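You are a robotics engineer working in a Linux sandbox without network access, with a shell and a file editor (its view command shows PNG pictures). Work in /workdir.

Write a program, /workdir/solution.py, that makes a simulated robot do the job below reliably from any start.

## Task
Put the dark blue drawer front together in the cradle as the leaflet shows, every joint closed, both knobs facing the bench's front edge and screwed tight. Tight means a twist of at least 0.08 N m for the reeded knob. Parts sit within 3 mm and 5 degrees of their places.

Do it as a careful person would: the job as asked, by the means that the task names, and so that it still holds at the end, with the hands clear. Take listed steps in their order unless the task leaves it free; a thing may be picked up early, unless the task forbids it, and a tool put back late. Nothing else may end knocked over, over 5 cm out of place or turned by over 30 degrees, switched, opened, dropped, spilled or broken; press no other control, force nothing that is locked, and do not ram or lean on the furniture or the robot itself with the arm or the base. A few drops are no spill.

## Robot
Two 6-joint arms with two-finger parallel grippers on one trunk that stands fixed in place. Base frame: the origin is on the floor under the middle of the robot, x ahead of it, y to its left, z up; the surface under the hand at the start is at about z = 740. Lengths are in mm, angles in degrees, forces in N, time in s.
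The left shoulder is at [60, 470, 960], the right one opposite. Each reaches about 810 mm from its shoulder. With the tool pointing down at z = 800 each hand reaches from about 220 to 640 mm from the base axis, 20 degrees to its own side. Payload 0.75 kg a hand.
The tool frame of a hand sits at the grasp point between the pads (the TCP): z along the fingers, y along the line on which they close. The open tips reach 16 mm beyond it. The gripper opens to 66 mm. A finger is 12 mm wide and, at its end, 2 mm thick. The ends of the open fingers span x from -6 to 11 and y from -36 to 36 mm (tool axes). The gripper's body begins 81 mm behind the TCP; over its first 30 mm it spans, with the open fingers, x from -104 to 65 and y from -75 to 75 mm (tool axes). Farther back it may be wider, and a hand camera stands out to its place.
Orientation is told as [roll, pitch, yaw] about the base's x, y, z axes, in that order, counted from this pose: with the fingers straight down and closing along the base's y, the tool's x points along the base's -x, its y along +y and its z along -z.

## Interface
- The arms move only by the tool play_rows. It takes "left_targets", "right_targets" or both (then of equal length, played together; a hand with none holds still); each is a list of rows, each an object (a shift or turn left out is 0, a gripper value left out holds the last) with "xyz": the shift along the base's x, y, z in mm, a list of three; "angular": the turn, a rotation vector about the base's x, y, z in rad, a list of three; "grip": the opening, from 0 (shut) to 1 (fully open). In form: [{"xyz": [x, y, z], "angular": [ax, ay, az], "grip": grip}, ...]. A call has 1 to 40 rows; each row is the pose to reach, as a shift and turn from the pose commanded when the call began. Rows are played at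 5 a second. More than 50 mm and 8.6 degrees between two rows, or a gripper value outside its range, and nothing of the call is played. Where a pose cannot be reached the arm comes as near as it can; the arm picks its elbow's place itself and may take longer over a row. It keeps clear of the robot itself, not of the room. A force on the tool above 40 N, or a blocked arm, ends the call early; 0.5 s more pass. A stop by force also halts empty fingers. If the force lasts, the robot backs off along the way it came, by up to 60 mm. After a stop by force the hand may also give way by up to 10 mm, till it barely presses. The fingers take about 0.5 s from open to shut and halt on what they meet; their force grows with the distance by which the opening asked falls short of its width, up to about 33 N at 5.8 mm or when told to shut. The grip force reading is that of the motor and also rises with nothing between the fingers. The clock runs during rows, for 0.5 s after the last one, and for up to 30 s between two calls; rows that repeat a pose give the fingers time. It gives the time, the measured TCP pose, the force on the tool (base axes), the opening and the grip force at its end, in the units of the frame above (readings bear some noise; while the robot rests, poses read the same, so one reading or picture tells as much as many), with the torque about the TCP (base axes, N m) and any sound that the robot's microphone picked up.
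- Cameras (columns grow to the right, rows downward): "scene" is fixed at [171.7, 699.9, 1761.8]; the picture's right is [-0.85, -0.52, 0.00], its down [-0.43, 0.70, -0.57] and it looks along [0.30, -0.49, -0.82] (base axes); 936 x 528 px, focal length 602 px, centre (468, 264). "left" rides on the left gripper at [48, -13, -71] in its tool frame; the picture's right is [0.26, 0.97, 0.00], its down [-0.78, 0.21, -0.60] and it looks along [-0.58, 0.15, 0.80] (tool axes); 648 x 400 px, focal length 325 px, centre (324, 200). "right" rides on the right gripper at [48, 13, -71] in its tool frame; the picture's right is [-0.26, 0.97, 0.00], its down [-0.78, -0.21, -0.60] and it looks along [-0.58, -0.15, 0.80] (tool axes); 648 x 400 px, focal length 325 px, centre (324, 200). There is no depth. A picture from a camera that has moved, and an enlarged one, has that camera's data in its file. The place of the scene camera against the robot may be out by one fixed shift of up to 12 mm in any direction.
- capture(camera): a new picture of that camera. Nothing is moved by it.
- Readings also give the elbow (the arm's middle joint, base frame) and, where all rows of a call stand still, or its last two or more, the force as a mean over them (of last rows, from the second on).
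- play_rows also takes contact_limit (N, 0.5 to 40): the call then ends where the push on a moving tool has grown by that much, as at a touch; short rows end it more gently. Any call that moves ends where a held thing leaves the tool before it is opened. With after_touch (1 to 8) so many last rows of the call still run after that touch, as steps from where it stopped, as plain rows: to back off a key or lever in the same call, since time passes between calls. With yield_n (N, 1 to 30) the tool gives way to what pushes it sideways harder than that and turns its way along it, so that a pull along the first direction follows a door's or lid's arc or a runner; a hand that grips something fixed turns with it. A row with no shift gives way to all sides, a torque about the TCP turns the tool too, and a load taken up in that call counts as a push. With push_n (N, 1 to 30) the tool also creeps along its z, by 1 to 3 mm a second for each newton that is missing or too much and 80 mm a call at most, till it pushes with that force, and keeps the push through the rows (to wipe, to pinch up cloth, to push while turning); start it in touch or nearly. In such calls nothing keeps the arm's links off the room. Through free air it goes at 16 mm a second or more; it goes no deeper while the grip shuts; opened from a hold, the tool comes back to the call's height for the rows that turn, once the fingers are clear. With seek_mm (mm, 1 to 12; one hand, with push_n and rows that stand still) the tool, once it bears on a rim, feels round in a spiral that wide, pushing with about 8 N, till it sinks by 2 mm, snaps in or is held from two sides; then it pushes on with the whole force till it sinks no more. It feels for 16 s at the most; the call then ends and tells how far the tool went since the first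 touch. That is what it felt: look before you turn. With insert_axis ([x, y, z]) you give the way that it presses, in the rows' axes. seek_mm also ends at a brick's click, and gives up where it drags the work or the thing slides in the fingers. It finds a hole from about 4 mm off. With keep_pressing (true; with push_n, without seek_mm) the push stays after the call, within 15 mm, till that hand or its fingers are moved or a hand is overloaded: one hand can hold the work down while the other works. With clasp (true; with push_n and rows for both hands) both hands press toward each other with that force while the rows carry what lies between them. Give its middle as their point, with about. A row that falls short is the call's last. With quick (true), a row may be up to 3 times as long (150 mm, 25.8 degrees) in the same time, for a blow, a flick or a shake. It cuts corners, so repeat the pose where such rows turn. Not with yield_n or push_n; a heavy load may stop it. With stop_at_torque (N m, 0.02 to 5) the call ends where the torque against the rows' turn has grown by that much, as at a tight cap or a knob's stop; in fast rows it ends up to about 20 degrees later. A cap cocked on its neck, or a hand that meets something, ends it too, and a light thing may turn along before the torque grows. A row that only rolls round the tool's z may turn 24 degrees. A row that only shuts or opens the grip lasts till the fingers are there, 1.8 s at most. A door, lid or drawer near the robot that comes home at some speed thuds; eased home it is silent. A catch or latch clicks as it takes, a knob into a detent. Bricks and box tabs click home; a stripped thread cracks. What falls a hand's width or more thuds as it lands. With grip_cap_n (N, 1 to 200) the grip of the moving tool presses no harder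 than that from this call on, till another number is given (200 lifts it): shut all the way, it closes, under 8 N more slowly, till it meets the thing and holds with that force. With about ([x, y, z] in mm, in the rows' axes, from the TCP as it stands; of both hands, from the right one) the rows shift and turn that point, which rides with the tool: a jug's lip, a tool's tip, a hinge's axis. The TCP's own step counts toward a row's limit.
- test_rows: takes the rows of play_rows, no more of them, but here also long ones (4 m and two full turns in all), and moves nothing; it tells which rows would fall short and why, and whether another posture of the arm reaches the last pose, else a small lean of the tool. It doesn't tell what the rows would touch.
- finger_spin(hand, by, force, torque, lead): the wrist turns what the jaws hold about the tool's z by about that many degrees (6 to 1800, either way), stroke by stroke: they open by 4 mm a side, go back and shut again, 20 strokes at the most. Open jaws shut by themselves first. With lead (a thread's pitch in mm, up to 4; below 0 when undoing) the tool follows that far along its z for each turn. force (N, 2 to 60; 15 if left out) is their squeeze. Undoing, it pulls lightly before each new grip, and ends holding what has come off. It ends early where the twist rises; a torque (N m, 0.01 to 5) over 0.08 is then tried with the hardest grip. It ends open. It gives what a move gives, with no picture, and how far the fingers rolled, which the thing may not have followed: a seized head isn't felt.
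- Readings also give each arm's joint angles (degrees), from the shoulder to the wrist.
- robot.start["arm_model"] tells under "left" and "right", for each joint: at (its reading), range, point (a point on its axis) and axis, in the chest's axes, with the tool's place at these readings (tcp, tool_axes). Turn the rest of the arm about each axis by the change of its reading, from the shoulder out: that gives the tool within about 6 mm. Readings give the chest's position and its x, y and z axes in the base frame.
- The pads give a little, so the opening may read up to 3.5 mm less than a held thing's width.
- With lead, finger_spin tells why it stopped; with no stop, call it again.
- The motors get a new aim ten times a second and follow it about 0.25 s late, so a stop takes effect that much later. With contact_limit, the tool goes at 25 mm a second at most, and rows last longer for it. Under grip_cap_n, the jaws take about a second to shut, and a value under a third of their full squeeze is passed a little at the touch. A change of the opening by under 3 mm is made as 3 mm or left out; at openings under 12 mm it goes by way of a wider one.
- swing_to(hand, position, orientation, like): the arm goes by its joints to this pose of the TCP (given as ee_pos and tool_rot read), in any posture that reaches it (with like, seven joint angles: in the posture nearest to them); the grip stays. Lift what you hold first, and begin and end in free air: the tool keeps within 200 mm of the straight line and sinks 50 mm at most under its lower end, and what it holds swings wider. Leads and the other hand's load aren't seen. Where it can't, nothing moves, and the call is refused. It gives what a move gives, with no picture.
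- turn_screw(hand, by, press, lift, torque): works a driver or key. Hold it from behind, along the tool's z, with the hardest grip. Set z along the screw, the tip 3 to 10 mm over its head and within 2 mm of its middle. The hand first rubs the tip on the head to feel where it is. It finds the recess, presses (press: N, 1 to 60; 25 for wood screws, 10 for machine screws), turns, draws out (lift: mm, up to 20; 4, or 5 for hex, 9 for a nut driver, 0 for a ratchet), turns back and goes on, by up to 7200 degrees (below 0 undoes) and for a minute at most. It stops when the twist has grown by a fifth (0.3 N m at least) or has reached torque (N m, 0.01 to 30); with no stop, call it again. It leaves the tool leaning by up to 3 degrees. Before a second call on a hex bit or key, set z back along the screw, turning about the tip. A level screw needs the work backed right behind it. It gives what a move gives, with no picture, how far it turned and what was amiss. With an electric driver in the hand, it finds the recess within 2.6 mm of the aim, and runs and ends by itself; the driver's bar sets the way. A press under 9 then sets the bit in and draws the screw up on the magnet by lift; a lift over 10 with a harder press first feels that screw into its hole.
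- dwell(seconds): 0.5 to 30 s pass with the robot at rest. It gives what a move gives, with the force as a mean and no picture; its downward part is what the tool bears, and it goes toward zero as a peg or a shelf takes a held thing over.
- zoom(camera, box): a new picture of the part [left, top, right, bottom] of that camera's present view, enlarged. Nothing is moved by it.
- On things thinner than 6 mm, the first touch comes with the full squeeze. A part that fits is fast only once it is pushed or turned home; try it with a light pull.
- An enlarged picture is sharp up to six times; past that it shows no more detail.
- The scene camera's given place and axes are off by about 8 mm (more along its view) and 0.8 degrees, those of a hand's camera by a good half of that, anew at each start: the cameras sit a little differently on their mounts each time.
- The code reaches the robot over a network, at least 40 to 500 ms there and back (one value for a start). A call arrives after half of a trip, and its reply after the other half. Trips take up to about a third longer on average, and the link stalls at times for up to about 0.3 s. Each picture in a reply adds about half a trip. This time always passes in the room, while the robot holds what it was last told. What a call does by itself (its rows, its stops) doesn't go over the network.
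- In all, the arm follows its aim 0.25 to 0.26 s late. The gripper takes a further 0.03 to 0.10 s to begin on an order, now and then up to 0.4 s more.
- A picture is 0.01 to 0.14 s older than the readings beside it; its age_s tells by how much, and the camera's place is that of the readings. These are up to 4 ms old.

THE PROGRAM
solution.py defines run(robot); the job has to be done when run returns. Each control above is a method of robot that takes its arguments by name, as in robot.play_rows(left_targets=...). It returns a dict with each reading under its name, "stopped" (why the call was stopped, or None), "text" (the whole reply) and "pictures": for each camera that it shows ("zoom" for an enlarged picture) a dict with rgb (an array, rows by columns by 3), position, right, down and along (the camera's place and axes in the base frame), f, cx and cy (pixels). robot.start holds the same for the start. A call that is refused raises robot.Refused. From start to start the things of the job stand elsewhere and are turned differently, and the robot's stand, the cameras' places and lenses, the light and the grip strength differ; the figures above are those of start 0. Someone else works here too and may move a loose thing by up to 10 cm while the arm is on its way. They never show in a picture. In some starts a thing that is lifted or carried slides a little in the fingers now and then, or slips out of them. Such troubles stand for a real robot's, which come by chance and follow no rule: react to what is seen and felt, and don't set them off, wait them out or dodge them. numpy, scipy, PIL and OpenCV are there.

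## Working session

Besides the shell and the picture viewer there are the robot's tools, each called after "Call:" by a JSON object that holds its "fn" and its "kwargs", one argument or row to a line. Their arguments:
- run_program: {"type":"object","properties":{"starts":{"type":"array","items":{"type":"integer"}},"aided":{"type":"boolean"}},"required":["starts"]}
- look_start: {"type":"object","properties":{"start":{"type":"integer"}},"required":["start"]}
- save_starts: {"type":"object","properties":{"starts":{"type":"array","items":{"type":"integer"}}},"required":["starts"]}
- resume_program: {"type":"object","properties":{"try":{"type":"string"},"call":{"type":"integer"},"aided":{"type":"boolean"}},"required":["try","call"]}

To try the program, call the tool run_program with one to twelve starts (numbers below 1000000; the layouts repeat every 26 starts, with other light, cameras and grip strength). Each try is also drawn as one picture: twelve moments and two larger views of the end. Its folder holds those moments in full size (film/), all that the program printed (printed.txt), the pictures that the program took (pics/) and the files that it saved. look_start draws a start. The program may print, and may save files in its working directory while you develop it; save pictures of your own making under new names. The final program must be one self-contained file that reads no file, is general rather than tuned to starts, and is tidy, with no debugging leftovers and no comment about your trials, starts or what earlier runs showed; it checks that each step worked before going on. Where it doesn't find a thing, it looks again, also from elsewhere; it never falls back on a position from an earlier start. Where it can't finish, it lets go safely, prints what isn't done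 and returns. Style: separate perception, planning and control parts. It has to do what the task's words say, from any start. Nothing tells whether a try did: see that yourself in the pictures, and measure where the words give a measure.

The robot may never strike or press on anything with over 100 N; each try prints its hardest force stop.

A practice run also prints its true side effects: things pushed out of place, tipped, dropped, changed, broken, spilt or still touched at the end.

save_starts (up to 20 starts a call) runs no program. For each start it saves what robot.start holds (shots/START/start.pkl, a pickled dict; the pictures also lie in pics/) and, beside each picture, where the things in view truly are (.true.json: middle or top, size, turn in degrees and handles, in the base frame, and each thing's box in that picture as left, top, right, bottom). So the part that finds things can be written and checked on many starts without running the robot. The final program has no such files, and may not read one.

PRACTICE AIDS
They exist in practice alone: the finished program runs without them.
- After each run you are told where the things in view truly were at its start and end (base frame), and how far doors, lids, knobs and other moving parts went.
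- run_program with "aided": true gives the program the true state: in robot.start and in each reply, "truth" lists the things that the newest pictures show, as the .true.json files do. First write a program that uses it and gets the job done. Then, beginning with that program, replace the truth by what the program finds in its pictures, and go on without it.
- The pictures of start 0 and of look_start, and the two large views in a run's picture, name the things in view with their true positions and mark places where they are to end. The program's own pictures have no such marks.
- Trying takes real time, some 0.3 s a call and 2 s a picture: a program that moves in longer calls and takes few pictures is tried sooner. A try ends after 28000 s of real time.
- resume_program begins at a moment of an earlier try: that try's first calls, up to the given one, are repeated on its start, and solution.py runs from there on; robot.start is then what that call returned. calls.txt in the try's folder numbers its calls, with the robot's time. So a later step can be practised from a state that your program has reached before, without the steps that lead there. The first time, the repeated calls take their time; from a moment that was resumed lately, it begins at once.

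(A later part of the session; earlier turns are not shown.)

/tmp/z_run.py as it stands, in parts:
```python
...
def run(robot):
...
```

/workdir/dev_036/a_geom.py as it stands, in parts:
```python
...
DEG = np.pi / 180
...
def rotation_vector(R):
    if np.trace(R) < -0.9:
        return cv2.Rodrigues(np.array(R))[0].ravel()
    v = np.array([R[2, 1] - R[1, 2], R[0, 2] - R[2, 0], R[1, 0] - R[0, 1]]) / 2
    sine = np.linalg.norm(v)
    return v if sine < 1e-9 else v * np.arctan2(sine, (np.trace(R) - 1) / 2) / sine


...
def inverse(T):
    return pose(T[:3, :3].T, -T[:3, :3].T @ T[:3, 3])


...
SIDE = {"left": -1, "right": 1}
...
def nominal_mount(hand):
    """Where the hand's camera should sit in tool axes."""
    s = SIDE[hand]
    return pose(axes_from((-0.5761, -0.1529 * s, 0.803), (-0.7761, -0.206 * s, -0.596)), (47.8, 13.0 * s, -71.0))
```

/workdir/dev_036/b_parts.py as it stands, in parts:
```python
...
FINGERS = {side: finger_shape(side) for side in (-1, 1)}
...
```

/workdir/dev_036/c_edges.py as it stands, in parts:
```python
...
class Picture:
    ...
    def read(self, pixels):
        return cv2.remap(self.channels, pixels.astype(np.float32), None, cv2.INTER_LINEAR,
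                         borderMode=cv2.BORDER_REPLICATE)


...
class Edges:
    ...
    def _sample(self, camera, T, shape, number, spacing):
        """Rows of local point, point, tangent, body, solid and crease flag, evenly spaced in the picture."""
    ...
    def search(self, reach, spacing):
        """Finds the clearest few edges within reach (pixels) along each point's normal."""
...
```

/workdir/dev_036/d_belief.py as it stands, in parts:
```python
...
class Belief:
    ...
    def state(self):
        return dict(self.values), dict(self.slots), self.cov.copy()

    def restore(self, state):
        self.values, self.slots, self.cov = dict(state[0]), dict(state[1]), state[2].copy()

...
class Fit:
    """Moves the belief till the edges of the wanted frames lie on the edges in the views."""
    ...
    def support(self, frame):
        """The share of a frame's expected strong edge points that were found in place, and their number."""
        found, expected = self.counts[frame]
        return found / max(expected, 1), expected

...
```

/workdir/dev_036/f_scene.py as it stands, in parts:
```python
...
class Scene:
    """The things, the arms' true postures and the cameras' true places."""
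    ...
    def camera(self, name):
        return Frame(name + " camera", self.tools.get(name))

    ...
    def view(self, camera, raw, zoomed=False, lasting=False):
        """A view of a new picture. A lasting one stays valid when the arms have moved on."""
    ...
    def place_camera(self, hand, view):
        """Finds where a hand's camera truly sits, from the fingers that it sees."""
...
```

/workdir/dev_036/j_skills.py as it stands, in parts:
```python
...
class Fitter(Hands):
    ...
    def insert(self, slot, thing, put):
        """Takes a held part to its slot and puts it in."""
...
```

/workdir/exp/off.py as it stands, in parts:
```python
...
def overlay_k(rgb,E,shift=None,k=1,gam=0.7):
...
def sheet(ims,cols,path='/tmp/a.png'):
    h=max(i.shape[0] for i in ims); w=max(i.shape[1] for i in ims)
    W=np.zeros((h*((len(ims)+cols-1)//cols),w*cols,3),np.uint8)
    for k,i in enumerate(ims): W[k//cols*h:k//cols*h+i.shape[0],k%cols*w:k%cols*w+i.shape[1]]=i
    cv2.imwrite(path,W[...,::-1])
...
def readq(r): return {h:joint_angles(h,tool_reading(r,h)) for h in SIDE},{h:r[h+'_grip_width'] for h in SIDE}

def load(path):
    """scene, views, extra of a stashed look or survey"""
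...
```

View /tmp/a.png

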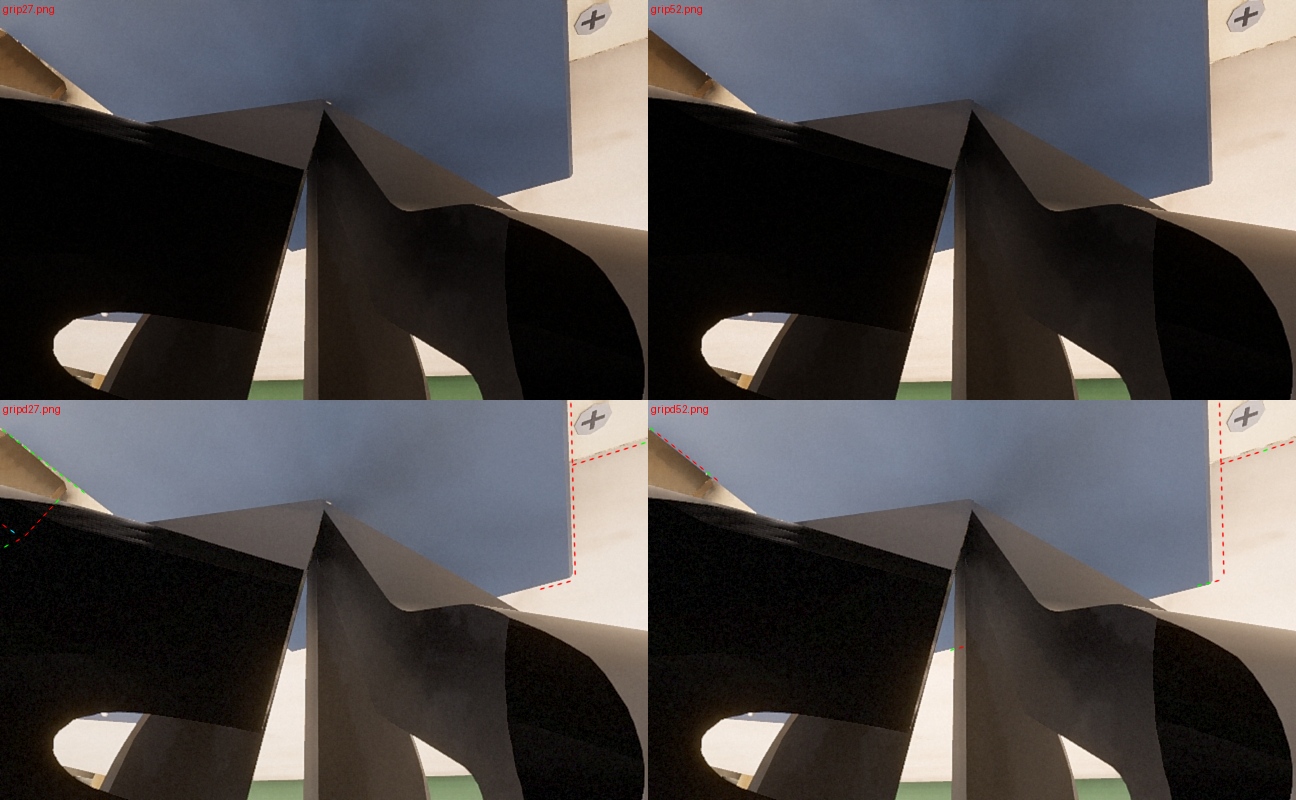

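```bash
cd /workdir && cat dev/f_scene.py | head -c 29500
```

```text
# ======================================================================================
# Perception: the scene as it is known
# ======================================================================================


class Thing:
    """A thing of the job. It lies loose, is held by a hand, or is placed in the cradle."""

    def __init__(self, name, family, kind):
        self.name, self.family, self.kind, self.frame = name, family, kind, Frame(name)
        self.holder, self.grasp, self.placed = None, None, False
        self.grooves, self.identified = {}, family in ("cradle", "knob")


class Scene:
    """The things, the arms' true postures and the cameras' true places."""

    NUMBERS = {"rail": 2, "panel": 2, "upright": 3, "cradle": 1, "knob": 2}
    SCENE_CAMERA = spread(0.8, (10, 10, 16))
    PROOF = {"rail": 0.65, "panel": 0.65, "upright": 0.65, "cradle": 0.65, "knob": 0.52}

    def __init__(self, start):
        self.belief, self.things, self.fallen = Belief(), [], set()
        self.names, self.balances = itertools.count(), {}
        self.tools, self.opening, self.q = {}, {}, {}
        for hand in SIDE:
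            self.belief.put(hand, np.zeros(13), ToolFrame.ERRORS)
            self.belief.put(hand + " play", np.zeros(6), ToolFrame.PLAY)
            self.belief.put(hand + " camera", nominal_mount(hand), spread(0.4, (2.8, 2.8, 4.5)))
            self.tools[hand] = ToolFrame(hand, hand + " play", joint_angles(hand, tool_reading(start, hand)), 0)
        self.belief.put("scene camera", camera_reading(start["pictures"]["scene"]), self.SCENE_CAMERA)

    def read(self, q, opening):
        """Takes in the arms' readings."""
        self.opening = dict(opening)
        for hand, tool in self.tools.items():
            travel = np.abs(q[hand] - tool.q)
            if travel.max() > 0.2 * DEG:
                self.belief.fade(tool.play, np.exp(-travel / (8 * DEG) - travel.max()), ToolFrame.PLAY)
                self.belief.loosen(hand, 0.02 * np.sqrt(min(travel.max(), 1)) * ToolFrame.ERRORS)
            tool.q, tool.torques = q[hand], Posture(hand, q[hand]).weight_torques(*self.load(hand))

    @property
    def cradle(self):
        return next((thing for thing in self.things if thing.kind is CRADLE), None)

    def held(self, hand):
        return next((thing for thing in self.things if thing.holder == hand), None)

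    def load(self, hand):
        thing = self.held(hand)
        return (thing.kind.mass, self.belief.values[thing.name][:3, 3]) if thing else (0.0, np.zeros(3))

    def pose(self, thing):
        return self.belief.pose(thing.frame)

    def tool(self, hand):
        return self.belief.pose(self.tools[hand])

    def camera(self, name):
        return Frame(name + " camera", self.tools.get(name))

    def readings_for(self, hand, tool):
        """The joint readings at which the tool truly has this pose; None if it is out of reach."""
        q = joint_angles(hand, shifted(tool, -self.belief.values[hand][10:]))
        if q is None:
            return None
        return q - self.tools[hand].slack(self.belief.values, Posture(hand, q).weight_torques(*self.load(hand)))

    def loose(self, family=None):
        return [t for t in self.things if not (t.placed or t.holder) and family in (None, t.family)]

    def missing(self):
        return [family for family, number in self.NUMBERS.items()
                if sum(thing.family == family for thing in self.things) < number]

    def add(self, family, kind, T, sigma):
        thing = Thing(f"{family} {next(self.names)}", family, kind)
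        self.belief.put(thing.name, T, sigma)
        self.things.append(thing)
        return thing

    def remove(self, thing):
        """Forgets a thing, and whatever sits on it."""
        for child in [t for t in self.things if t.frame.parent is thing.frame]:
            self.remove(child)
        if thing.holder or thing.placed:
            self.fallen.add(thing.family)
        self.things.remove(thing)
        self.belief.drop(thing.name)

    def turn(self, thing, by):
        """Gives a held thing other axes, in which it looks the same."""
        self.belief.turn(thing.name, by)
        thing.grasp = thing.grasp.turned(inverse(by))

    def attach(self, thing, parent, T, sigma):
        thing.frame.parent = parent
        self.belief.put(thing.name, T, sigma)

    def hold(self, hand, thing, grasp):
        """Notes that a hand has shut on a thing, which squares it and centres it between the pads."""
        T = self.belief.relative(thing.frame, self.tools[hand])[0]
        closing, spot = T[:3, :3] @ grasp.tool[:3, 1], apply(T, grasp.tool[:3, 3])
        if thing.kind is KNOB or grasp.swivels:
            closing, spot = unit(EY - T[1, 0] * T[:3, 0]), apply(T, grasp.tool[0, 3] * EX)
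        square = rotation(cross(closing, EY))
        T = pose(square @ T[:3, :3], square @ (T[:3, 3] - spot) + spot * (1, 0, 1))
        thing.holder, thing.grasp, thing.placed = hand, grasp, False
        self.attach(thing, self.tools[hand], T, spread((1.2, 1.5, 1.2), (1.5, 0.8, 1.5), T[:3, :3].T))

    def let_go(self, thing):
        """Notes that a thing now rests on the bench."""
        thing.holder = thing.grasp = None
        self.attach(thing, None, self.pose(thing), spread(1, 1.2))

    def seat(self, thing, base, offset):
        """Notes that a thing now sits in its joint on another, though perhaps not quite home."""
        thing.holder, thing.grasp, thing.placed = None, None, True
        self.attach(thing, base.frame, offset, spread(0.6, (0.5, 0.7, 2.5)))

    def frame_parts(self):
        """The rail that sits in the cradle, followed by the parts that sit on it."""
        rails = [t for t in self.things if t.placed and t.frame.parent is self.cradle.frame]
        return rails + [t for t in self.things if any(t.frame.parent is rail.frame for rail in rails)]

    def sway(self, touched=True):
        """Notes that the front may have leant over in its cradle, and its parts a little in their joints.

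        Till the top rail is on, it stands up again by itself when it isn't touched.
        """
        def lean(things, degrees, height):
            twist, values = degrees * DEG * np.r_[EY, cross(height * EZ, EY)], self.belief.values
            self.belief.loosen_together({t.name: np.linalg.solve(twists(values[t.name]), twist) for t in things})

        if not self.frame_parts():
            return
        rail, *parts = self.frame_parts()
        closed = any(part.kind is RAIL for part in parts)
        play = 0.25 if closed else 0.6
        lean([rail], 1.2 if touched and not closed else 3.0, PLATE + 10)
        if not closed:
            self.belief.observe(rail.frame, self.cradle.frame, self._flat(rail),
                                spread((200, 1.3 if touched else 0.35, 200), 200))
        for group in [parts] + [[part] for part in parts]:
            lean(group, 0.6 * play, RAIL_HEIGHT / 2 - 5)
        for part in parts:
            self.belief.loosen(part.name, play * spread((0, 0.3, 0.5), (0.6, 0, 0)))
            self.belief.observe(part.frame, rail.frame, self._flat(part),
                                play * spread((200, 1.5, 1.5), (2.5, 200, 200)))

    def _flat(self, part):
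        """The pose of a part of the front on its base, if it lay exactly in the plane of that base."""
        T = self.belief.values[part.name]
        return pose(rotation(cross(T[:3, 0] * T[0, 0], EX)) @ T[:3, :3], T[:3, 3] * (0, 1, 1))

    def _doubt_lean(self, views):
        """Takes a front that seems to lean to stand upright after all, if some views bear that out better."""
        parts, leaning = self.frame_parts(), self.belief.state()
        if parts and abs(self.belief.values[parts[0].name][0, 2]) > 2.5 * DEG:
            found = self.fit(views, self.things).total()[0]
            self.belief.values.update({part.name: self._flat(part) for part in parts})
            if self.fit(views, self.things).total()[0] <= 1.03 * found:
                self.belief.restore(leaning)

    # Views

    def robot_bodies(self, tools):
        bodies = []
        for hand, tool in tools.items():
            posture = Posture(hand, tool.q)
            bodies += [(Fixed(pose(None, side * self.opening[hand] / 2 * EY), tool), shape)
                       for side, shape in FINGERS.items()]
            bodies += [(tool, HAND_BODY), (Fixed(posture.fore_frame), FOREARM_BODY),
                       (Fixed(posture.upper_frame), UPPER_ARM_BODY)]
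        return bodies + [(None, ROBOT_BASE), (None, BENCH_TOP)]

    def view(self, camera, raw, zoomed=False, lasting=False):
        """A view of a new picture. A lasting one stays valid when the arms have moved on."""
        picture = Picture(raw, self.balances.get(camera) if zoomed else None)
        self.balances[camera] = picture.balance
        tools = self.tools
        if lasting:
            tools = {hand: ToolFrame(hand, tool.play, tool.q, tool.torques) for hand, tool in tools.items()}
            if camera in tools:
                tools[camera].play = f"past play {next(self.names)}"
                self.belief.put(tools[camera].play, np.zeros(6), ToolFrame.PLAY)
        return View(picture, Frame(camera + " camera", tools.get(camera)), self.robot_bodies(tools))

    def forget_views(self):
        for name in [name for name in self.belief.values if name.startswith("past play")]:
            self.belief.drop(name)

    def bodies(self):
        return [(thing.frame, thing.kind.shape) for thing in self.things]

    def fit(self, views, things, sweep=True):
        bodies = self.bodies()
        return Fit(self.belief, [view.with_bodies(bodies) for view in views], [t.frame for t in things]).run(sweep)

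    def place_camera(self, hand, view):
        """Finds where a hand's camera truly sits, from the fingers that it sees."""
        fingers = [frame for frame, shape in view.bodies
                   if shape in FINGERS.values() and frame.parent is view.camera.parent]
        name = hand + " camera"
        for scale in (1.0, 0.3):
            self.belief.put(name, self.belief.values[name], scale * spread(0.4, (2.8, 2.8, 4.5)))
            fit = Fit(self.belief, [view], fingers, 12).run()
            fit.accept()
        self.belief.loosen(name, spread(0.1, 0.3))
        return min(fit.support(finger)[0] for finger in fingers) > 0.5

    def track(self, views, watched):
        """Takes in some views; returns those of the watched things that they don't show where they should be."""
        self._doubt_lean(views)
        rest = [thing for thing in self.things if thing not in watched]
        fit = self.fit(views, rest)
        found, expected = fit.total()
        if found >= 0.5 * expected:
            fit.accept()
            for thing in [thing for thing in self.loose() if thing in rest]:
                share, count = fit.support(thing.frame)
                if share < 0.25 and 20 < count < found and not self._follow(views, thing):
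                    self.remove(thing)
        return [thing for thing in watched if not self._follow(views, thing)]

    def _follow(self, views, thing):
        """Finds a thing again that may have slid a little, slid by more, or been turned."""
        before, usual = self.belief.state(), None
        best = (0.35 if thing.holder else 0.5, None)
        for start, size, handicap, enough in list(self._guesses(thing)):
            if best[0] > enough:
                break
            self.belief.values[thing.name] = before[0][thing.name] @ start
            self.belief.loosen(thing.name, self._slide_doubt(thing, size))
            fit = self.fit(views, [thing])
            found, expected = fit.counts[thing.frame]
            usual = expected if usual is None else usual
            score = found / max(expected, usual, 1) - handicap * (1 + 30 / (found + 10))
            score -= np.clip(0.003 * (fit.surprise() - 20), 0, 0.12)
            if usual <= 8:
                score = bool(thing.holder or thing.placed) - handicap
            if score > best[0]:
                fit.accept()
                best = (score, self.belief.state())
            self.belief.restore(before)
        self.belief.restore(best[1] or before)
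        return bool(best[1])

    def _guesses(self, thing):
        """Where a thing may be: a move in its axes, a doubt, a handicap, and the score that makes it needless."""
        yield np.eye(4), 0.4, 0, 1
        yield np.eye(4), 5, 0.045, 0.93
        if thing.kind is PANEL and not thing.identified and (not thing.holder or thing.grasp.swivels):
            yield pose(rot_x(np.pi / 2)), 5, 0.06, 0.91
        if thing.kind is KNOB and thing in self.loose():
            T = self.pose(thing)
            yield from ((inverse(T) @ there, 4, 0.07 + 0.03 * propped(there), 0.78) for there in tumbled(KNOB, T))
            return
        pivots = [pose(R) for R in (rot_z(np.pi / 2), np.eye(3), rot_x(np.pi / 2))]
        if thing.holder:
            pivots = [inverse(self.belief.values[thing.name]) @ PAD_SPOT] + pivots[:thing.grasp.swivels]
        angles = (15, -15, 30, -30, 45, -45, 60, -60)
        for angle, pivot in itertools.product(angles if thing.holder else angles[:2], pivots):
            yield pivot @ pose(rot_y(angle * DEG)) @ inverse(pivot), 5, 0.15, 0.6

    def _slide_doubt(self, thing, size):
        if not thing.holder:
            turn, shift = (0.4, 0.4, 1), 1
            if thing.kind is KNOB and not thing.placed:
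                turn, shift = (2.5, (1, 1, 0.5)) if propped(self.pose(thing)) else ((0.2, 0.2, 2), (1, 1, 0.2))
            return size * spread(turn, shift, self.pose(thing)[:3, :3].T)
        axes = self.belief.values[thing.name][:3, :3].T
        root = spread((0.3 * size, size, 0.3 * size), (size, 0.2 * size, size), axes)
        rocks = thing.kind is KNOB
        return np.c_[root, spread(size * np.array([2 * thing.grasp.swivels, rocks, rocks]), 0)]

    # Telling parts apart

    @staticmethod
    def narrow_face(thing, side):
        """A narrow long face of a rail or upright: its normal and a grid of points across and along it."""
        normal, along = (side * EZ, 130 * EY) if thing.family == "rail" else (side * EY, 40 * EZ)
        return normal, 22.5 * normal + np.arange(-8, 9)[:, None, None] * EX + np.linspace(-1, 1, 15)[:, None] * along

    def read_grooves(self, view, thing):
        """Notes for each narrow face that the view shows well whether it has the dark stripe of a groove."""
        T, camera = self.pose(thing), self.belief.pose(view.camera)
        placed = [(self.belief.pose(frame), shape) for frame, shape in self.bodies() + view.bodies]
        for side in (-1, 1):
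            normal, points = self.narrow_face(thing, side)
            pixels, depth = view.picture.pixels(camera, apply(T, points))
            lips = pixels[[0, -1]].reshape(-1, 2)
            met = first_hits(camera[:3, 3], view.picture.rays(camera, lips), placed)[0]
            shown = ((np.abs(met - depth[[0, -1]].ravel()) < 2) & view.picture.shows(lips, 2)).reshape(2, -1).all(0)
            sight = apply(inverse(T), camera[:3, 3]) - points[8]
            shown &= np.abs(sight[:, 0]) < 1.6 * sight @ normal
            shown &= np.linalg.norm(pixels[0] - pixels[-1], axis=1) > 11
            if shown.sum() >= 4:
                profile = view.picture.read(pixels[:, shown])[..., 0].mean(1)
                dip = min(profile[k] / min(profile[1:k].max(), profile[k + 1:-1].max()) for k in range(4, 13))
                thing.grooves.setdefault(side, []).append(dip)

    def grooved(self, thing, side):
        """Whether a narrow face has a groove; None if that isn't known."""
        dip = np.median(thing.grooves.get(side, [0.6]))
        return None if 0.5 < dip < 0.7 else bool(dip < 0.6)

    def identify(self):
        """Settles each rail's and upright's kind and which way round it lies; returns the faces still to be seen."""
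        unseen = []
        for thing in self.loose("rail") + self.loose("upright"):
            faces = {side: self.grooved(thing, side) for side in (-1, 1)}
            kinds = [t.kind for t in self.things if t.family == "upright" and t is not thing and t.identified]
            one_groove = thing.family == "rail" or MUNTIN in kinds or False in faces.values()
            if thing.identified:
                continue
            if thing.family == "upright" and (all(faces.values()) or kinds.count(STILE) == 2):
                thing.kind, thing.identified = MUNTIN, True
            elif one_groove and faces[-1] != faces[1]:
                thing.kind, thing.identified = RAIL if thing.family == "rail" else STILE, True
                if faces[-1] or faces[1] is False:
                    self.belief.turn(thing.name, HALF_TURN_X)
            else:
                unseen += [(thing, side) for side in (-1, 1) if faces[side] is None or faces[-1] is faces[1] is False]
                continue
            return self.identify()
        return unseen

    # Finding things

    def bench_map(self, views):
        sights = []
        for view in views:
            camera = self.belief.pose(view.camera)
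            placed = [(self.belief.pose(frame), shape) for frame, shape in view.bodies + self.bodies()
                      if shape is not BENCH_TOP and shape is not CRADLE.shape]
            sights.append((view.picture, camera, silhouette(view.picture, camera, placed)))
        return BenchMap(sights)

    def relax(self, share):
        """Forgets a share of what is known of the cameras and of where things are."""
        for hand in SIDE:
            self.belief.loosen(hand, share * ToolFrame.ERRORS)
        self.belief.loosen("scene camera", share * self.SCENE_CAMERA)
        for thing in self.things:
            if thing.frame.parent is None:
                self.belief.loosen(thing.name, share * self._rest_doubt(thing.family, self.pose(thing), 5, 12))

    def align(self, view):
        """Corrects a camera's pose by the things known so far; False if it belies them, None if it shows too little."""
        fit = self.fit([view], self.things)
        found, expected = fit.total()
        if found < max(0.65 * expected, 25):
            return None if expected < 40 else False
        fit.accept()
        self.relax(0.1)
        return True

    def survey(self, views):
        """Finds what is missing; returns the views that agree. In an empty scene each camera leads till all do."""
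        if self.things:
            self._doubt_lean(views)
            return self._take_in(views, "scene")
        start, results = self.belief.state(), []
        for lead in ("scene", *SIDE):
            self.things = []
            self.belief.restore(start)
            tied = self._take_in(views if lead == "scene" else views[::-1], lead)
            totals = [self.fit([view], self.things, False).total() for view in views]
            agreement = min((found / expected for found, expected in totals if expected > 120), default=0)
            results.append((agreement - 0.03 * len(self.missing()), tied, self.things, self.belief.state()))
            if agreement > 0.85:
                break
        _, tied, self.things, state = max(results, key=lambda result: result[0])
        self.belief.restore(state)
        return tied

    def _take_in(self, views, lead):
        """Takes in each view once known things tie it to the others, or else on trust, the lead camera's first."""
        tied, rest = [], sorted(views, key=lambda view: view.camera.name != lead + " camera")
        while rest:
            verdicts = {view: self.align(view) for view in rest}
            blank = [view for view in rest if verdicts[view] is None]
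            fresh = [view for view in rest if verdicts[view]] or blank[:1 if self.missing() else None]
            if not fresh:
                break
            tied, rest = tied + fresh, [view for view in rest if view not in fresh]
            self._refit(tied)
            self.discover(tied if self.things else fresh)
        self._refit(tied)
        if self.missing():
            self.discover(tied, thorough=True)
            self._refit(tied)
        self._review(tied)
        return tied

    def start_over(self):
        """Forgets the loose things, an empty cradle, and what they have taught about the cameras."""
        for thing in self.loose():
            self.remove(thing)
        if self.things == [self.cradle]:
            self.remove(self.cradle)
        self.relax(1.0)

    def _review(self, views):
        """Seeks anew each part that the views bear out poorly; it stays as it was unless it then fits better.

        A placed part has to be found elsewhere for that.
        """
        fit = self.fit(views, self.things, False)
        for thing in [thing for thing in self.things if thing.kind is not CRADLE and not thing.holder]:
            share, count = fit.support(thing.frame)
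            enough = 0.4 if thing.placed else self.PROOF[thing.family] + 0.25
            if thing in self.things and count > 10 and share < enough:
                things, state, T = list(self.things), self.belief.state(), self.pose(thing)
                self.remove(thing)
                self._refit(views)
                self.discover(views, thorough=thing.placed or thing.family in self.fallen)
                again = self._refit(views)
                shares = [again.support(t.frame)[0] for t in self.loose(thing.family)
                          if t not in things and not (thing.placed and gap(self.pose(t), T)[0] < 15)]
                if max(shares, default=0) < share + 0.05:
                    self.things = things
                    self.belief.restore(state)

    def _refit(self, views):
        """Fits everything anew to some views, and forgets the loose things that they don't bear out."""
        self.relax(0.5 * bool(self.things))
        fit = self.fit(views, self.things, False)
        wide = Fit(self.belief, fit.views, fit.wanted).reach_out().run(False)
        fit = max(fit, wide, key=lambda fit: fit.total()[0])
        fit.accept()
        for thing in self.loose():
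            share, count = fit.support(thing.frame)
            belied = share < self.PROOF[thing.family] + 0.05 and count > 8
            if belied or not self._on_bench(thing.kind, self.pose(thing)):
                self.remove(thing)
        return fit

    def discover(self, views, thorough=False):
        """Looks for all missing things in some views, the large ones first; if thorough, also for tumbled ones."""
        for family in self.missing():
            while family in self.missing():
                best = (self.PROOF[family], None)
                for kind, T, slant in self._candidates(self.bench_map(views), family, thorough):
                    for turn in (0, np.pi / 2) if kind is PANEL else (0,):
                        tried = self._try(views, family, kind, T @ pose(rot_x(turn)), slant)
                        best = max(best, tried, key=lambda result: result[0])
                    if best[0] > 0.93:
                        break
                if best[1] is None:
                    break
                self._adopt(views[0].camera, family, *best[1:])

    def _candidates(self, bench, family, thorough):
        """Kinds and poses that a missing thing may have, the likeliest first, each with the doubt of its slant."""
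        matches = sorted(((score, pattern.kind, T) for pattern in PATTERNS[family]
                          for score, T in bench.match(pattern, 3) if score > pattern.least),
                         key=lambda match: -match[0])
        yield from ((kind, T, 0) for _, kind, T in matches)
        for slant in [1] * (family == "knob" and family in self.fallen) + [5] * (thorough and family != "cradle"):
            yield from ((kind, there, slant) for _, kind, T in matches[:3] for there in tumbled(kind, T)
                        if slant > 1 or not propped(there))

    @staticmethod
    def _rest_doubt(family, T, turn, shift, slant=0):
        tilt, up = np.maximum({"panel": (5, 6), "cradle": (0.02, 0.05)}.get(family, (0.5, 0.5)), slant)
        return spread((tilt, tilt, turn), (shift, shift, up), T[:3, :3].T)

    def _try(self, views, family, kind, T, slant):
        """How well a thing fits the views when it lies about like this: a score, its kind, pose and doubt."""
        before = self.belief.state()
        self.belief.cov *= 0.02
        turn = 10 if kind is KNOB else 2.5 + slant / 2
        thing = self.add(family, kind, T, self._rest_doubt(family, T, turn, 3.5 + slant / 3, slant))
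        fit = self.fit(views, [thing]).run(False)
        fit.accept()
        share, count = fit.support(thing.frame)
        T, doubt = self.pose(thing), np.linalg.cholesky(self.belief.doubt(thing.frame))
        self.things.remove(thing)
        self.belief.restore(before)
        score = share * count / (count + 2) - 0.03 * np.sqrt(slant)
        possible = self._on_bench(kind, T) and (kind is CRADLE or not self._occupied(kind, T))
        return score * possible, kind, T, doubt

    def _adopt(self, camera, family, kind, T, doubt):
        """Takes in a new thing, whose pose is known as that camera sees it."""
        thing = self.add(family, kind, T, self._rest_doubt(family, T, 15, 80))
        thing.placed = kind is CRADLE
        self.belief.observe(thing.frame, camera, inverse(self.belief.pose(camera)) @ T,
                            np.c_[2 * doubt, spread((3, 3, 0), (0, 0, 30), T[:3, :3].T)])
        self._lay_flat(thing)

    @staticmethod
    def _on_bench(kind, T):
        return apply(T, kind.probes)[:, 0].mean() > BENCH_FRONT - 3

    def _occupied(self, kind, T):
        """Whether a part at this pose would have its core in another one, or reach well into the cradle."""
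        def inside(points, thing, blocks, depth):
            points = apply(inverse(self.pose(thing)) @ T, points)
            return any((np.abs(points - centre) < half - depth).all(1).any() for centre, half in blocks)

        core = (kind.probes + kind.blocks[0][0]) / 2
        return any(inside(kind.probes, thing, CRADLE.blocks, 5) if thing.kind is CRADLE
                   else inside(core, thing, thing.kind.blocks[:1], 0) for thing in self.things)

    def _lay_flat(self, thing):
        """Takes a part that lies nearly flat on the bench to lie exactly so."""
        T = self.pose(thing)
        up = np.round(T[2, :3])
        if T[2, :3] @ up > np.cos(1.5 * DEG) and np.abs(up).sum() == 1:
            flat = pose(rotation(cross(T[:3, :3] @ up, EZ)) @ T[:3, :3], T[:3, 3])
            height = apply(flat, thing.kind.probes)[:, 2].min() - BENCH_Z
            if abs(height) < 2.5:
                self.belief.observe(thing.frame, None, shifted(flat, -height * EZ),
                                    spread((0.2, 0.2, 40), (50, 50, 0.3), T[:3, :3].T))
```

```bash
cd /workdir && cat dev/d_belief.py; cat exp/off.py
```

```text
# ======================================================================================
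# Perception: the joint estimate of all poses and of the robot's own errors
# ======================================================================================


def as_root(sigma):
    """A root of a covariance, from standard deviations or as it is given."""
    return np.diag(sigma) if np.ndim(sigma) == 1 else sigma


def spread(turn, shift, axes=np.eye(3)):
    """A root of a pose's covariance, from its deviations (degrees and mm) about and along some axes."""
    root = np.zeros((6, 6))
    root[:3, :3], root[3:, 3:] = axes * np.multiply(turn, DEG), axes * shift
    return root


class Belief:
    """Named values (poses or vectors) with one covariance. A pose varies by a turn and shift in its own axes."""

    def __init__(self):
        self.values, self.slots, self.cov = {}, {}, np.zeros((0, 0))

    def put(self, name, value, sigma):
        """Sets a value that owes nothing to the others."""
        self.drop(name)
        root = as_root(sigma)
        n, size = len(self.cov), len(root)
        self.values[name], self.slots[name] = value, slice(n, n + size)
        self.cov = np.pad(self.cov, (0, size))
        self.cov[n:, n:] = root @ root.T

    def drop(self, name):
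        if name in self.slots:
            gone = self.slots.pop(name)
            size = gone.stop - gone.start
            del self.values[name]
            self.cov = np.delete(np.delete(self.cov, gone, 0), gone, 1)
            self.slots = {key: slice(s.start - size, s.stop - size) if s.start > gone.start else s
                          for key, s in self.slots.items()}

    def loosen(self, name, sigma):
        root = as_root(sigma)
        self.cov[self.slots[name], self.slots[name]] += root @ root.T

    def loosen_together(self, changes):
        """Adds one doubt that changes several named values at once."""
        column = np.zeros(len(self.cov))
        for name, change in changes.items():
            column[self.slots[name]] = change
        self.cov = self.cov + np.outer(column, column)

    def turn(self, name, by):
        """Gives a pose other axes of its own."""
        slot, change = self.slots[name], twists(inverse(by))
        self.values[name] = self.values[name] @ by
        self.cov[slot, :] = change @ self.cov[slot, :]
        self.cov[:, slot] = self.cov[:, slot] @ change.T

    def fade(self, name, keep, sigma):
        """Keeps only a share of what is known of a vector that is otherwise as uncertain as sigma."""
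        slot = self.slots[name]
        self.values[name] = keep * self.values[name]
        self.cov[slot, :] *= keep[:, None]
        self.cov[:, slot] *= keep
        self.loosen(name, sigma * np.sqrt(1 - keep ** 2))

    def varied(self, step):
        values = {}
        for name, value in self.values.items():
            part = step[self.slots[name]]
            values[name] = value + part if value.ndim == 1 else value @ pose(rotation(part[:3]), part[3:])
        return values

    def state(self):
        return dict(self.values), dict(self.slots), self.cov.copy()

    def restore(self, state):
        self.values, self.slots, self.cov = dict(state[0]), dict(state[1]), state[2].copy()

    def locate(self, frame, values=None, known=None):
        """A frame's pose, and its twist for a change of each of the belief's numbers."""
        known = {} if known is None else known
        if frame not in known:
            if frame is None:
                known[frame] = np.eye(4), np.zeros((6, len(self.cov)))
            else:
                values = values or self.values
                known[frame] = frame.place(values, self.slots, *self.locate(frame.parent, values, known))
        return known[frame]

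    def pose(self, frame):
        return self.locate(frame)[0]

    def relative(self, frame, against):
        """A frame's pose in another, and the rates of its turn about and shift along its own axes."""
        (T, J), (base, base_rates) = self.locate(frame), self.locate(against)
        return inverse(base) @ T, np.linalg.solve(twists(T), J - base_rates)

    def doubt(self, frame, against=None):
        """The covariance of a frame's pose in another."""
        rates = self.relative(frame, against)[1]
        return rates @ self.cov @ rates.T

    def observe(self, frame, against, measured, sigma):
        """Takes in a measurement of a frame's pose in another."""
        T, rates = self.relative(frame, against)
        error = inverse(T) @ measured
        gain = self.cov @ rates.T @ np.linalg.inv(rates @ self.cov @ rates.T + as_root(sigma) @ as_root(sigma).T)
        self.values = self.varied(gain @ np.r_[rotation_vector(error[:3, :3]), error[:3, 3]])
        self.cov = self.cov - gain @ rates @ self.cov
        self.cov = (self.cov + self.cov.T) / 2


class Frame:
    """A frame that stands in its parent (None: the base) at a pose of the belief."""

    def __init__(self, name, parent=None):
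        self.name, self.parent = name, parent

    def place(self, values, slots, T, J):
        T, J = T @ values[self.name], J.copy()
        J[:, slots[self.name]] += twists(T)
        return T, J


class Fixed:
    """A frame at a known pose in its parent."""

    def __init__(self, T, parent=None):
        self.T, self.parent = T, parent

    def place(self, values, slots, T, J):
        return T @ self.T, J


class ToolFrame:
    """The true tool frame of an arm at some joint readings.

    The arm's errors are offsets and give of the joints and a shift of the shoulder; `play` names
    the small errors of the joints that change with every move.
    """

    ERRORS = np.r_[np.array([0.9, 0.5, 0.5, 2.6, 0.8, 1.4]) * DEG, np.array([0.05, 0.12, 0.5, 0.4]) * DEG, 3, 3, 3]
    PLAY = np.array([0.06, 0.06, 0.08, 0.14, 0.08, 0.14]) * DEG
    parent = None

    def __init__(self, hand, play, q, torques):
        self.hand, self.play, self.q, self.torques = hand, play, q, torques

    def slack(self, values, torques):
        """How far the joints truly are from their readings."""
        errors = values[self.hand]
        return errors[:6] + np.r_[0, errors[6:10], 0] * torques + values[self.play]

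    def place(self, values, slots, T, J):
        posture = Posture(self.hand, self.q + self.slack(values, self.torques))
        rates, J = posture.twists(), J.copy()
        J[:, slots[self.hand]] = np.c_[rates, (rates * self.torques)[:, 1:5], np.eye(6)[:, 3:]]
        J[:, slots[self.play]] = rates
        return shifted(posture.tool, values[self.hand][10:]), J


class View:
    """A picture with its camera's frame and the (frame, shape) pairs of all that may show in it."""

    def __init__(self, picture, camera, bodies):
        self.picture, self.camera, self.bodies = picture, camera, bodies

    def with_bodies(self, bodies):
        return View(self.picture, self.camera, self.bodies + bodies)


class Fit:
    """Moves the belief till the edges of the wanted frames lie on the edges in the views."""

    INDEPENDENT_POINTS = 30

    def __init__(self, belief, views, wanted, spacing=9):
        self.belief, self.views, self.wanted, self.spacing = belief, views, wanted, spacing
        self.prior = np.linalg.inv(belief.cov)
        self.root = np.linalg.cholesky(belief.cov)
        self.step = np.zeros(len(belief.cov))
        self.information = self.prior
        self.counts = {frame: np.zeros(2) for frame in wanted}

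    def run(self, sweep=True):
        self._sample()
        if sweep and self._sweep([[0, 1, 2]], 50):
            self._sample()
            self._sweep([[k] for k in range(6)], 97)
            self._sample()
        for reach, tolerances in ((8, (4.0, 2.5, 1.5)), (4, (1.2, 0.8, 0.7))):
            if reach == 4:
                self._sample()
            for edges in self.edges:
                edges.search(reach, self.spacing)
            for tolerance in tolerances:
                self._descend(tolerance)
        return self

    def reach_out(self):
        """Draws the belief toward edges that lie far off, as the ends of long things may."""
        for tolerances in ((16, 12), (8, 6)):
            self._sample()
            for edges in self.edges:
                edges.search(tolerances[0] + 6, self.spacing)
            for tolerance in tolerances:
                self._descend(tolerance)
        return self

    def total(self):
        """The numbers of all strong edge points that were found and that were expected."""
        return sum(self.counts.values(), np.zeros(2))

    def support(self, frame):
        """The share of a frame's expected strong edge points that were found in place, and their number."""
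        found, expected = self.counts[frame]
        return found / max(expected, 1), expected

    def surprise(self):
        """The square of how far the fit has moved the belief, in standard deviations."""
        return self.step @ self.prior @ self.step

    def accept(self):
        self.belief.values = self.belief.varied(self.step)
        cov = np.linalg.inv(self.information)
        self.belief.cov = (cov + cov.T) / 2

    def _placed(self):
        values, known = self.belief.varied(self.step), {}
        return lambda frame: self.belief.locate(frame, values, known)

    def _sample(self):
        locate = self._placed()
        self.seen, self.edges = [], []
        for view in self.views:
            wanted = [b for b, (frame, _) in enumerate(view.bodies) if frame in self.wanted]
            placed = [(locate(frame)[0], shape) for frame, shape in view.bodies]
            edges = Edges(view.picture, locate(view.camera)[0], placed, wanted, self.spacing)
            if len(edges.body):
                self.seen.append(view)
                self.edges.append(edges)

    def _linearise(self, view, edges, locate):
        numbers = np.unique(edges.body)
        camera, camera_rate = locate(view.camera)
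        shift, rates = edges.linearise(camera, {b: locate(view.bodies[b][0])[0] for b in numbers})
        return shift, rates, {b: locate(view.bodies[b][0])[1] - camera_rate for b in numbers}

    def _sweep(self, groups, percentile):
        """Tries a grid along each group of the belief's most telling doubts; False if they are too small for that.

        A grid is fine enough for the given percentile of the points.
        """
        locate, movers = self._placed(), []
        for view, edges in zip(self.seen, self.edges):
            _, rates, relative = self._linearise(view, edges, locate)
            mover = np.zeros((len(rates), 2, len(self.step)))
            for b, J in relative.items():
                mover[edges.body == b] = rates[edges.body == b] @ (J @ self.root)
            movers.append(mover)
        if sum(map(len, movers)) < 6:
            return False
        across = np.vstack([np.einsum("nc,nck->nk", e.normal, m) for e, m in zip(self.edges, movers)])
        modes = np.linalg.svd(across, full_matrices=False)[2][:6]
        moves = np.abs(across @ modes.T)
        sizes = np.maximum(np.percentile(moves, percentile, axis=0), np.sqrt((moves ** 2).mean(0))) + 1e-6
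        if sizes.max() < 2:
            return False
        start, best = modes @ np.linalg.solve(self.root, self.step), np.zeros(6)
        for group in groups:
            pitch = max(1.5, (np.prod(np.maximum(6 * sizes[group], 2)) / 2500) ** (1 / len(group)))
            ticks = [np.arange(-int(3 * s / pitch), int(3 * s / pitch) + 1) * pitch / s if k in group else [best[k]]
                     for k, s in enumerate(sizes)]
            grid = np.array(list(itertools.product(*ticks)))
            grid = grid[(grid[:, group] ** 2).sum(1) < 10]
            score = sum(edges.agreement(np.einsum("nck,gk->ngc", mover @ modes.T, grid), 0.8 + pitch * 0.8)
                        for edges, mover in zip(self.edges, movers))
            best = grid[np.argmax(score / len(across) - 0.002 * ((grid + start) ** 2).sum(1))]
        self.step = self.step + self.root @ (best @ modes)
        return True

    def _descend(self, tolerance):
        locate = self._placed()
        information, pull = self.prior.copy(), -self.prior @ self.step
        self.counts = {frame: np.zeros(2) for frame in self.wanted}
        for view, edges in zip(self.seen, self.edges):
            shift, rates, relative = self._linearise(view, edges, locate)
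            rows = np.einsum("nc,nck->nk", edges.normal, rates)
            noise = np.hypot(0.4, edges.blur * edges.picture.f / edges.depth)
            ways, trust = edges.misfit(shift, np.hypot(tolerance, 2 * noise))
            weight = trust / noise ** 2
            for b, J in relative.items():
                own = edges.body == b
                weighted = rows[own].T * weight[own] * min(1, self.INDEPENDENT_POINTS / own.sum())
                information += J.T @ (weighted @ rows[own]) @ J
                pull += J.T @ (weighted @ ways[own])
                self.counts[view.bodies[b][0]] += (trust[own & edges.sure] > 0.2).sum(), (own & edges.sure).sum()
        self.information = information
        self.step = self.step + np.linalg.solve(information, pull)

import os,sys,pickle,json,time,glob
for f in sorted(glob.glob('/workdir/'+os.environ.get('DEV','dev')+'/[a-y]_*.py')): exec(compile(open(f).read(),f,'exec'))
np.set_printoptions(precision=2,suppress=True,linewidth=190)
def overlay_k(rgb,E,shift=None,k=1,gam=0.7):
    im=cv2.resize((255*(rgb/255.)**gam).astype(np.uint8),None,fx=k,fy=k,interpolation=cv2.INTER_CUBIC)
    for e in E:
        sh=np.zeros_like(e.pixels) if shift is None else shift
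        if hasattr(e,'offsets'): w,t=e.misfit(sh,np.full(len(sh),1.5))
        else: t=np.ones(len(sh))
        for u,n,tt,f in zip(e.pixels+sh,e.normal,t,e.firm):
            c=((0,255,0) if f else (0,220,255)) if tt>0.2 else (255,0,0)
            a=((u+0.5)*k-0.5); tn=np.array([n[1],-n[0]])*2*k
            cv2.line(im,tuple((16*(a-tn)).astype(int).tolist()),tuple((16*(a+tn)).astype(int).tolist()),c,1,cv2.LINE_AA,4)
    return im
def sheet(ims,cols,path='/tmp/a.png'):
    h=max(i.shape[0] for i in ims); w=max(i.shape[1] for i in ims)
    W=np.zeros((h*((len(ims)+cols-1)//cols),w*cols,3),np.uint8)
    for k,i in enumerate(ims): W[k//cols*h:k//cols*h+i.shape[0],k%cols*w:k%cols*w+i.shape[1]]=i
    cv2.imwrite(path,W[...,::-1])
def truth(s):
    th={}
    for f in glob.glob(f'/workdir/shots/{s%26}/pics/*.true.json'):
        for t in json.load(open(f))['things']: th[(t['name'],tuple(t['centre']))]=t
    return [t for t in th.values() if t['name']!='leaflet']
def compare(S,s):
    tr=truth(s); o=[]
    for t in S.things:
        T=S.pose(t); c=apply(T,(t.kind.probes.min(0)+t.kind.probes.max(0))/2)
        if t.family=='cradle': o.append('cradle %s %.1f'%(T[:2,3].round(1),np.degrees(np.arctan2(T[1,0],T[0,0])))); continue
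        m=min(tr,key=lambda x:np.linalg.norm(x['centre']-c)); o.append('%s/%s%s'%(t.family[:2],m['name'].split()[-1][:2],(c-m['centre']).round(0).astype(int)))
    return ' '.join(o)
def readq(r): return {h:joint_angles(h,tool_reading(r,h)) for h in SIDE},{h:r[h+'_grip_width'] for h in SIDE}

def load(path):
    """scene, views, extra of a stashed look or survey"""
    S,V,X=loads(open(path,'rb').read()); S.__dict__.setdefault('fallen',set()); d=os.path.dirname(path)
    calls=[int(l.split()[0]) for l in open(d+'/calls.txt') if 'capture' in l or 'zoom' in l]
    files=dict(zip(calls[::-1],sorted(glob.glob(d+'/pics/*.png'),key=lambda f:int(os.path.basename(f).split('_')[0]))[::-1]))
    for v in V:
        f=[files[v.picture.call]]
        rgb=cv2.imread(f[0])[...,::-1]; p=Picture(dict(v.picture.info,rgb=rgb),v.picture.balance); p.rgb=rgb; p.info=v.picture.info; p.call=v.picture.call; v.picture=p
    return S,V,X
```

```bash
cd /workdir && cat > exp/m1.py <<'EOF'
import sys; sys.path.insert(0,'/workdir/exp')
exec(open('/workdir/exp/off.py').read())
ims=[]
def dev(S,hand):
    M=S.belief.values[hand+" camera"]; N=nominal_mount(hand)
    return (M[:3,3]-N[:3,3]).round(1), (rotation_vector(M[:3,:3]@N[:3,:3].T)/DEG).round(2)
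for p in sys.argv[1:]:
    S,V,X=load(p)
    for v in V:
        hand=v.camera.name.split()[0]
        if hand=='scene': continue
        fingers=[f for f,sh in v.bodies if sh in FINGERS.values() and f.parent is v.camera.parent]
        f=Fit(S.belief,[v],fingers,9); f._sample()
        for e in f.edges: e.search(4,9)
        ims.append(overlay_k(v.picture.rgb,f.edges,gam=0.5))
        st=S.belief.state(); a=dev(S,hand); sd=np.sqrt(np.diag(S.belief.cov)[S.belief.slots[hand+" camera"]])
        ok=S.place_camera(hand,v)
        print(p[-24:],hand,S.opening[hand],'f %.1f'%v.picture.f,*a,'sd',(sd[:3]/DEG).round(2),sd[3:].round(2),'refit',ok,*dev(S,hand)); S.belief.restore(st)
sheet(ims[:6],2)
EOF
python3 exp/m1.py runs/037_start235/look0015.pkl runs/037_start235/look0022.pkl runs/037_start235/look0024.pkl runs/037_start235/look0173.pkl
```

```text
37_start235/look0015.pkl left 66.0 f 324.9 [-7.9  1.7 -1.8] [-0.38 -0.21  0.61] sd [0.09 0.11 0.11] [0.34 0.32 0.35] refit True [-12.1   5.8   9.5] [-0.52 -0.37  0.14]
37_start235/look0022.pkl left 22.6 f 324.9 [-8.2  2.1 -1.4] [-0.38 -0.27  0.6 ] sd [0.08 0.11 0.11] [0.33 0.32 0.34] refit True [-12.4   5.8   9.7] [-0.49 -0.23  0.05]
37_start235/look0024.pkl left 22.6 f 324.9 [-8.3  2.4 -1.3] [-0.44 -0.27  0.58] sd [0.08 0.11 0.11] [0.32 0.32 0.33] refit True [-12.4   5.8   9.6] [-0.52 -0.2   0.05]
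37_start235/look0173.pkl left 23.2 f 324.9 [-9.6  4.2 -0.6] [-0.33  0.04  0.52] sd [0.06 0.09 0.1 ] [0.27 0.28 0.3 ] refit True [-12.4   5.8   9.5] [-0.52 -0.2   0.04]
```

View /tmp/a.png

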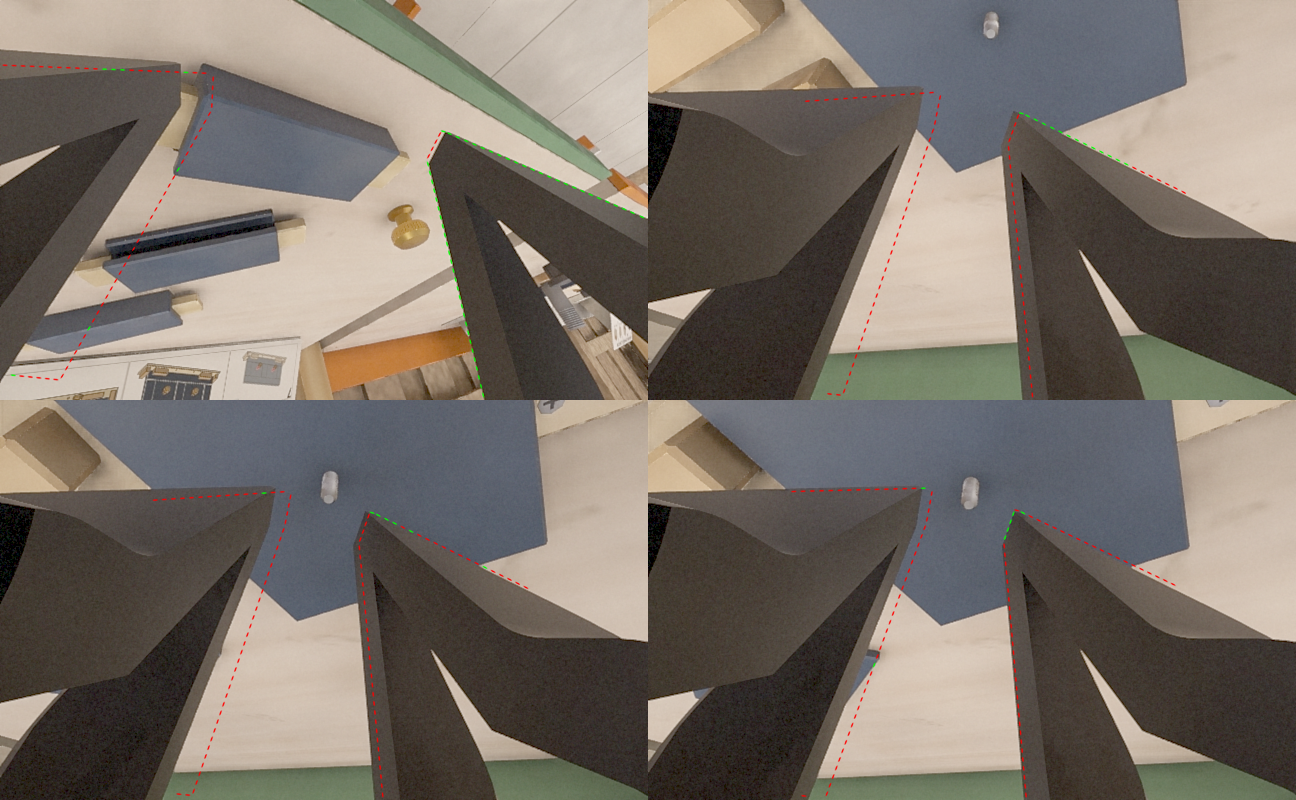

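```bash
cd /workdir && cat runs/037_start235/pics/000_left.json; echo; cat > exp/m2.py <<'EOF'
import sys; sys.path.insert(0,'/workdir/exp')
exec(open('/workdir/exp/off.py').read())
start=pickle.load(open('/workdir/shots/0/start.pkl','rb'))
def raw(f):
    j=json.load(open(f[:-4]+'.json')); j=dict(start['pictures']['left'],**{k:j[k] for k in j if k in('f','cx','cy')}); j['rgb']=cv2.imread(f)[...,::-1]; return j
def dev(S,hand):
    M=S.belief.values[hand+" camera"]; N=nominal_mount(hand); D=inverse(N)@M
    return D[:3,3].round(1), (rotation_vector(D[:3,:3])/DEG).round(2)
def runs():
    seen={}
    for d in sorted(glob.glob('/workdir/runs/*_start*')):
        s=int(d.split('start')[-1])
        if s not in seen and os.path.exists(d+'/pics/000_left.png') and int(d.split('/')[-1][:3])>=18 and glob.glob(d+'/survey001*'): seen[s]=d
    return seen
def fresh():
    S=Scene(start); S.read(*readq(start)); return S
if __name__=='__main__':
  for s,d in sorted(runs().items()):
    for hand in SIDE:
        fs=sorted(glob.glob(d+f'/pics/0[01]?_{hand}.png'))[:4]
        S=fresh(); v=S.view(hand,raw(fs[0])); ok=S.place_camera(hand,v)
        fingers=[f for f,sh in v.bodies if sh in FINGERS.values() and f.parent is v.camera.parent]
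        f=Fit(S.belief,[v],fingers,12).run(False)
        print(s,hand,ok,*dev(S,hand),[("%.2f/%d"%f.support(x)) for x in fingers],len(fs),flush=True)
EOF
python3 exp/m2.py > /tmp/m2.txt; wc -l /tmp/m2.txt; grep -v True /tmp/m2.txt; python3 - <<'EOF'
import re,numpy as np
R=[]
for l in open('/tmp/m2.txt'):
    m=re.findall(r"\[([^\]]*)\]",l); a=np.array(m[0].split(),float); b=np.array(m[1].split(),float); s=[float(x) for x in re.findall(r"'([\d.]+)/",l)]
    R.append(np.r_[a,b,min(s)])
R=np.array(R); np.set_printoptions(precision=2,suppress=True)
print(R.mean(0),R.std(0),R.min(0),R.max(0),sep='\n'); print(np.sort(R[:,6])[:20]); print(np.sort(R[:,2]))
EOF
```

```text
{"position": [349.6, 251.2, 1072.7], "right": [-0.2545, 0.9671, 0.0091], "down": [0.7822, 0.2003, 0.5899], "along": [0.5686, 0.1572, -0.8075], "f": 324.9, "cx": 324.0, "cy": 200.0, "age_s": 0.023}
192 /tmp/m2.txt
235 left False [-0.3  7.7  3.2] [-0.44 -0.21  0.63] ['0.08/50', '0.93/42'] 4
[-0.19 -0.29 -0.45 -0.11  0.05  0.01  0.93]
[2.65 2.53 5.12 0.32 0.34 0.31 0.08]
[ -7.9   -8.   -11.6   -0.93  -0.77  -0.73   0.08]
[ 6.5   7.7  13.6   0.71  1.45  0.82  1.  ]
[0.08 0.72 0.74 0.76 0.77 0.78 0.82 0.82 0.82 0.82 0.82 0.83 0.83 0.83
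 0.85 0.85 0.86 0.86 0.86 0.86]
[-11.6 -11.5 -11.4 -11.3 -11.3 -11.  -11.  -10.8 -10.5 -10.4 -10.2 -10.
  -9.4  -9.4  -8.9  -8.9  -8.   -7.8  -7.3  -7.1  -6.7  -6.7  -6.6  -6.6
  -6.6  -6.6  -6.   -5.6  -5.4  -5.4  -5.3  -5.3  -5.3  -5.2  -5.   -4.9
  -4.8  -4.8  -4.7  -4.6  -4.4  -4.4  -4.4  -4.1  -4.1  -4.   -4.   -4.
  -4.   -3.9  -3.9  -3.6  -3.6  -3.6  -3.6  -3.4  -3.2  -3.1  -3.   -2.9
  -2.8  -2.8  -2.7  -2.7  -2.5  -2.4  -2.3  -2.3  -2.1  -2.1  -1.9  -1.9
  -1.8  -1.8  -1.7  -1.7  -1.5  -1.4  -1.4  -1.3  -1.3  -1.3  -1.2  -1.2
  -1.1  -1.   -1.   -0.9  -0.9  -0.8  -0.8  -0.7  -0.6  -0.5  -0.4  -0.4
  -0.4  -0.4  -0.3  -0.2  -0.1  -0.1   0.1   0.1   0.2   0.3   0.5   0.6
   0.7   0.7   0.7   0.8   1.    1.    1.1   1.1   1.3   1.3   1.3   1.3
   1.4   1.5   1.6   1.7   1.8   1.8   1.9   1.9   2.    2.2   2.2   2.3
   2.3   2.4   2.4   2.5   2.5   2.8   2.9   3.    3.    3.    3.1   3.2
   3.2   3.3   3.6   3.6   3.6   3.6   3.7   3.9   3.9   4.1   4.2   4.3
   4.4   4.5   4.5   4.8   4.8   4.9   5.    5.2   5.3   5.4   5.5   5.8
   5.9   6.    6.    6.1   6.2   6.3   6.3   6.4   6.7   6.9   7.    7.
   7.1   7.2   7.7   8.    8.3   8.4   8.5   8.6   8.7   8.8   9.3  13.6]
```

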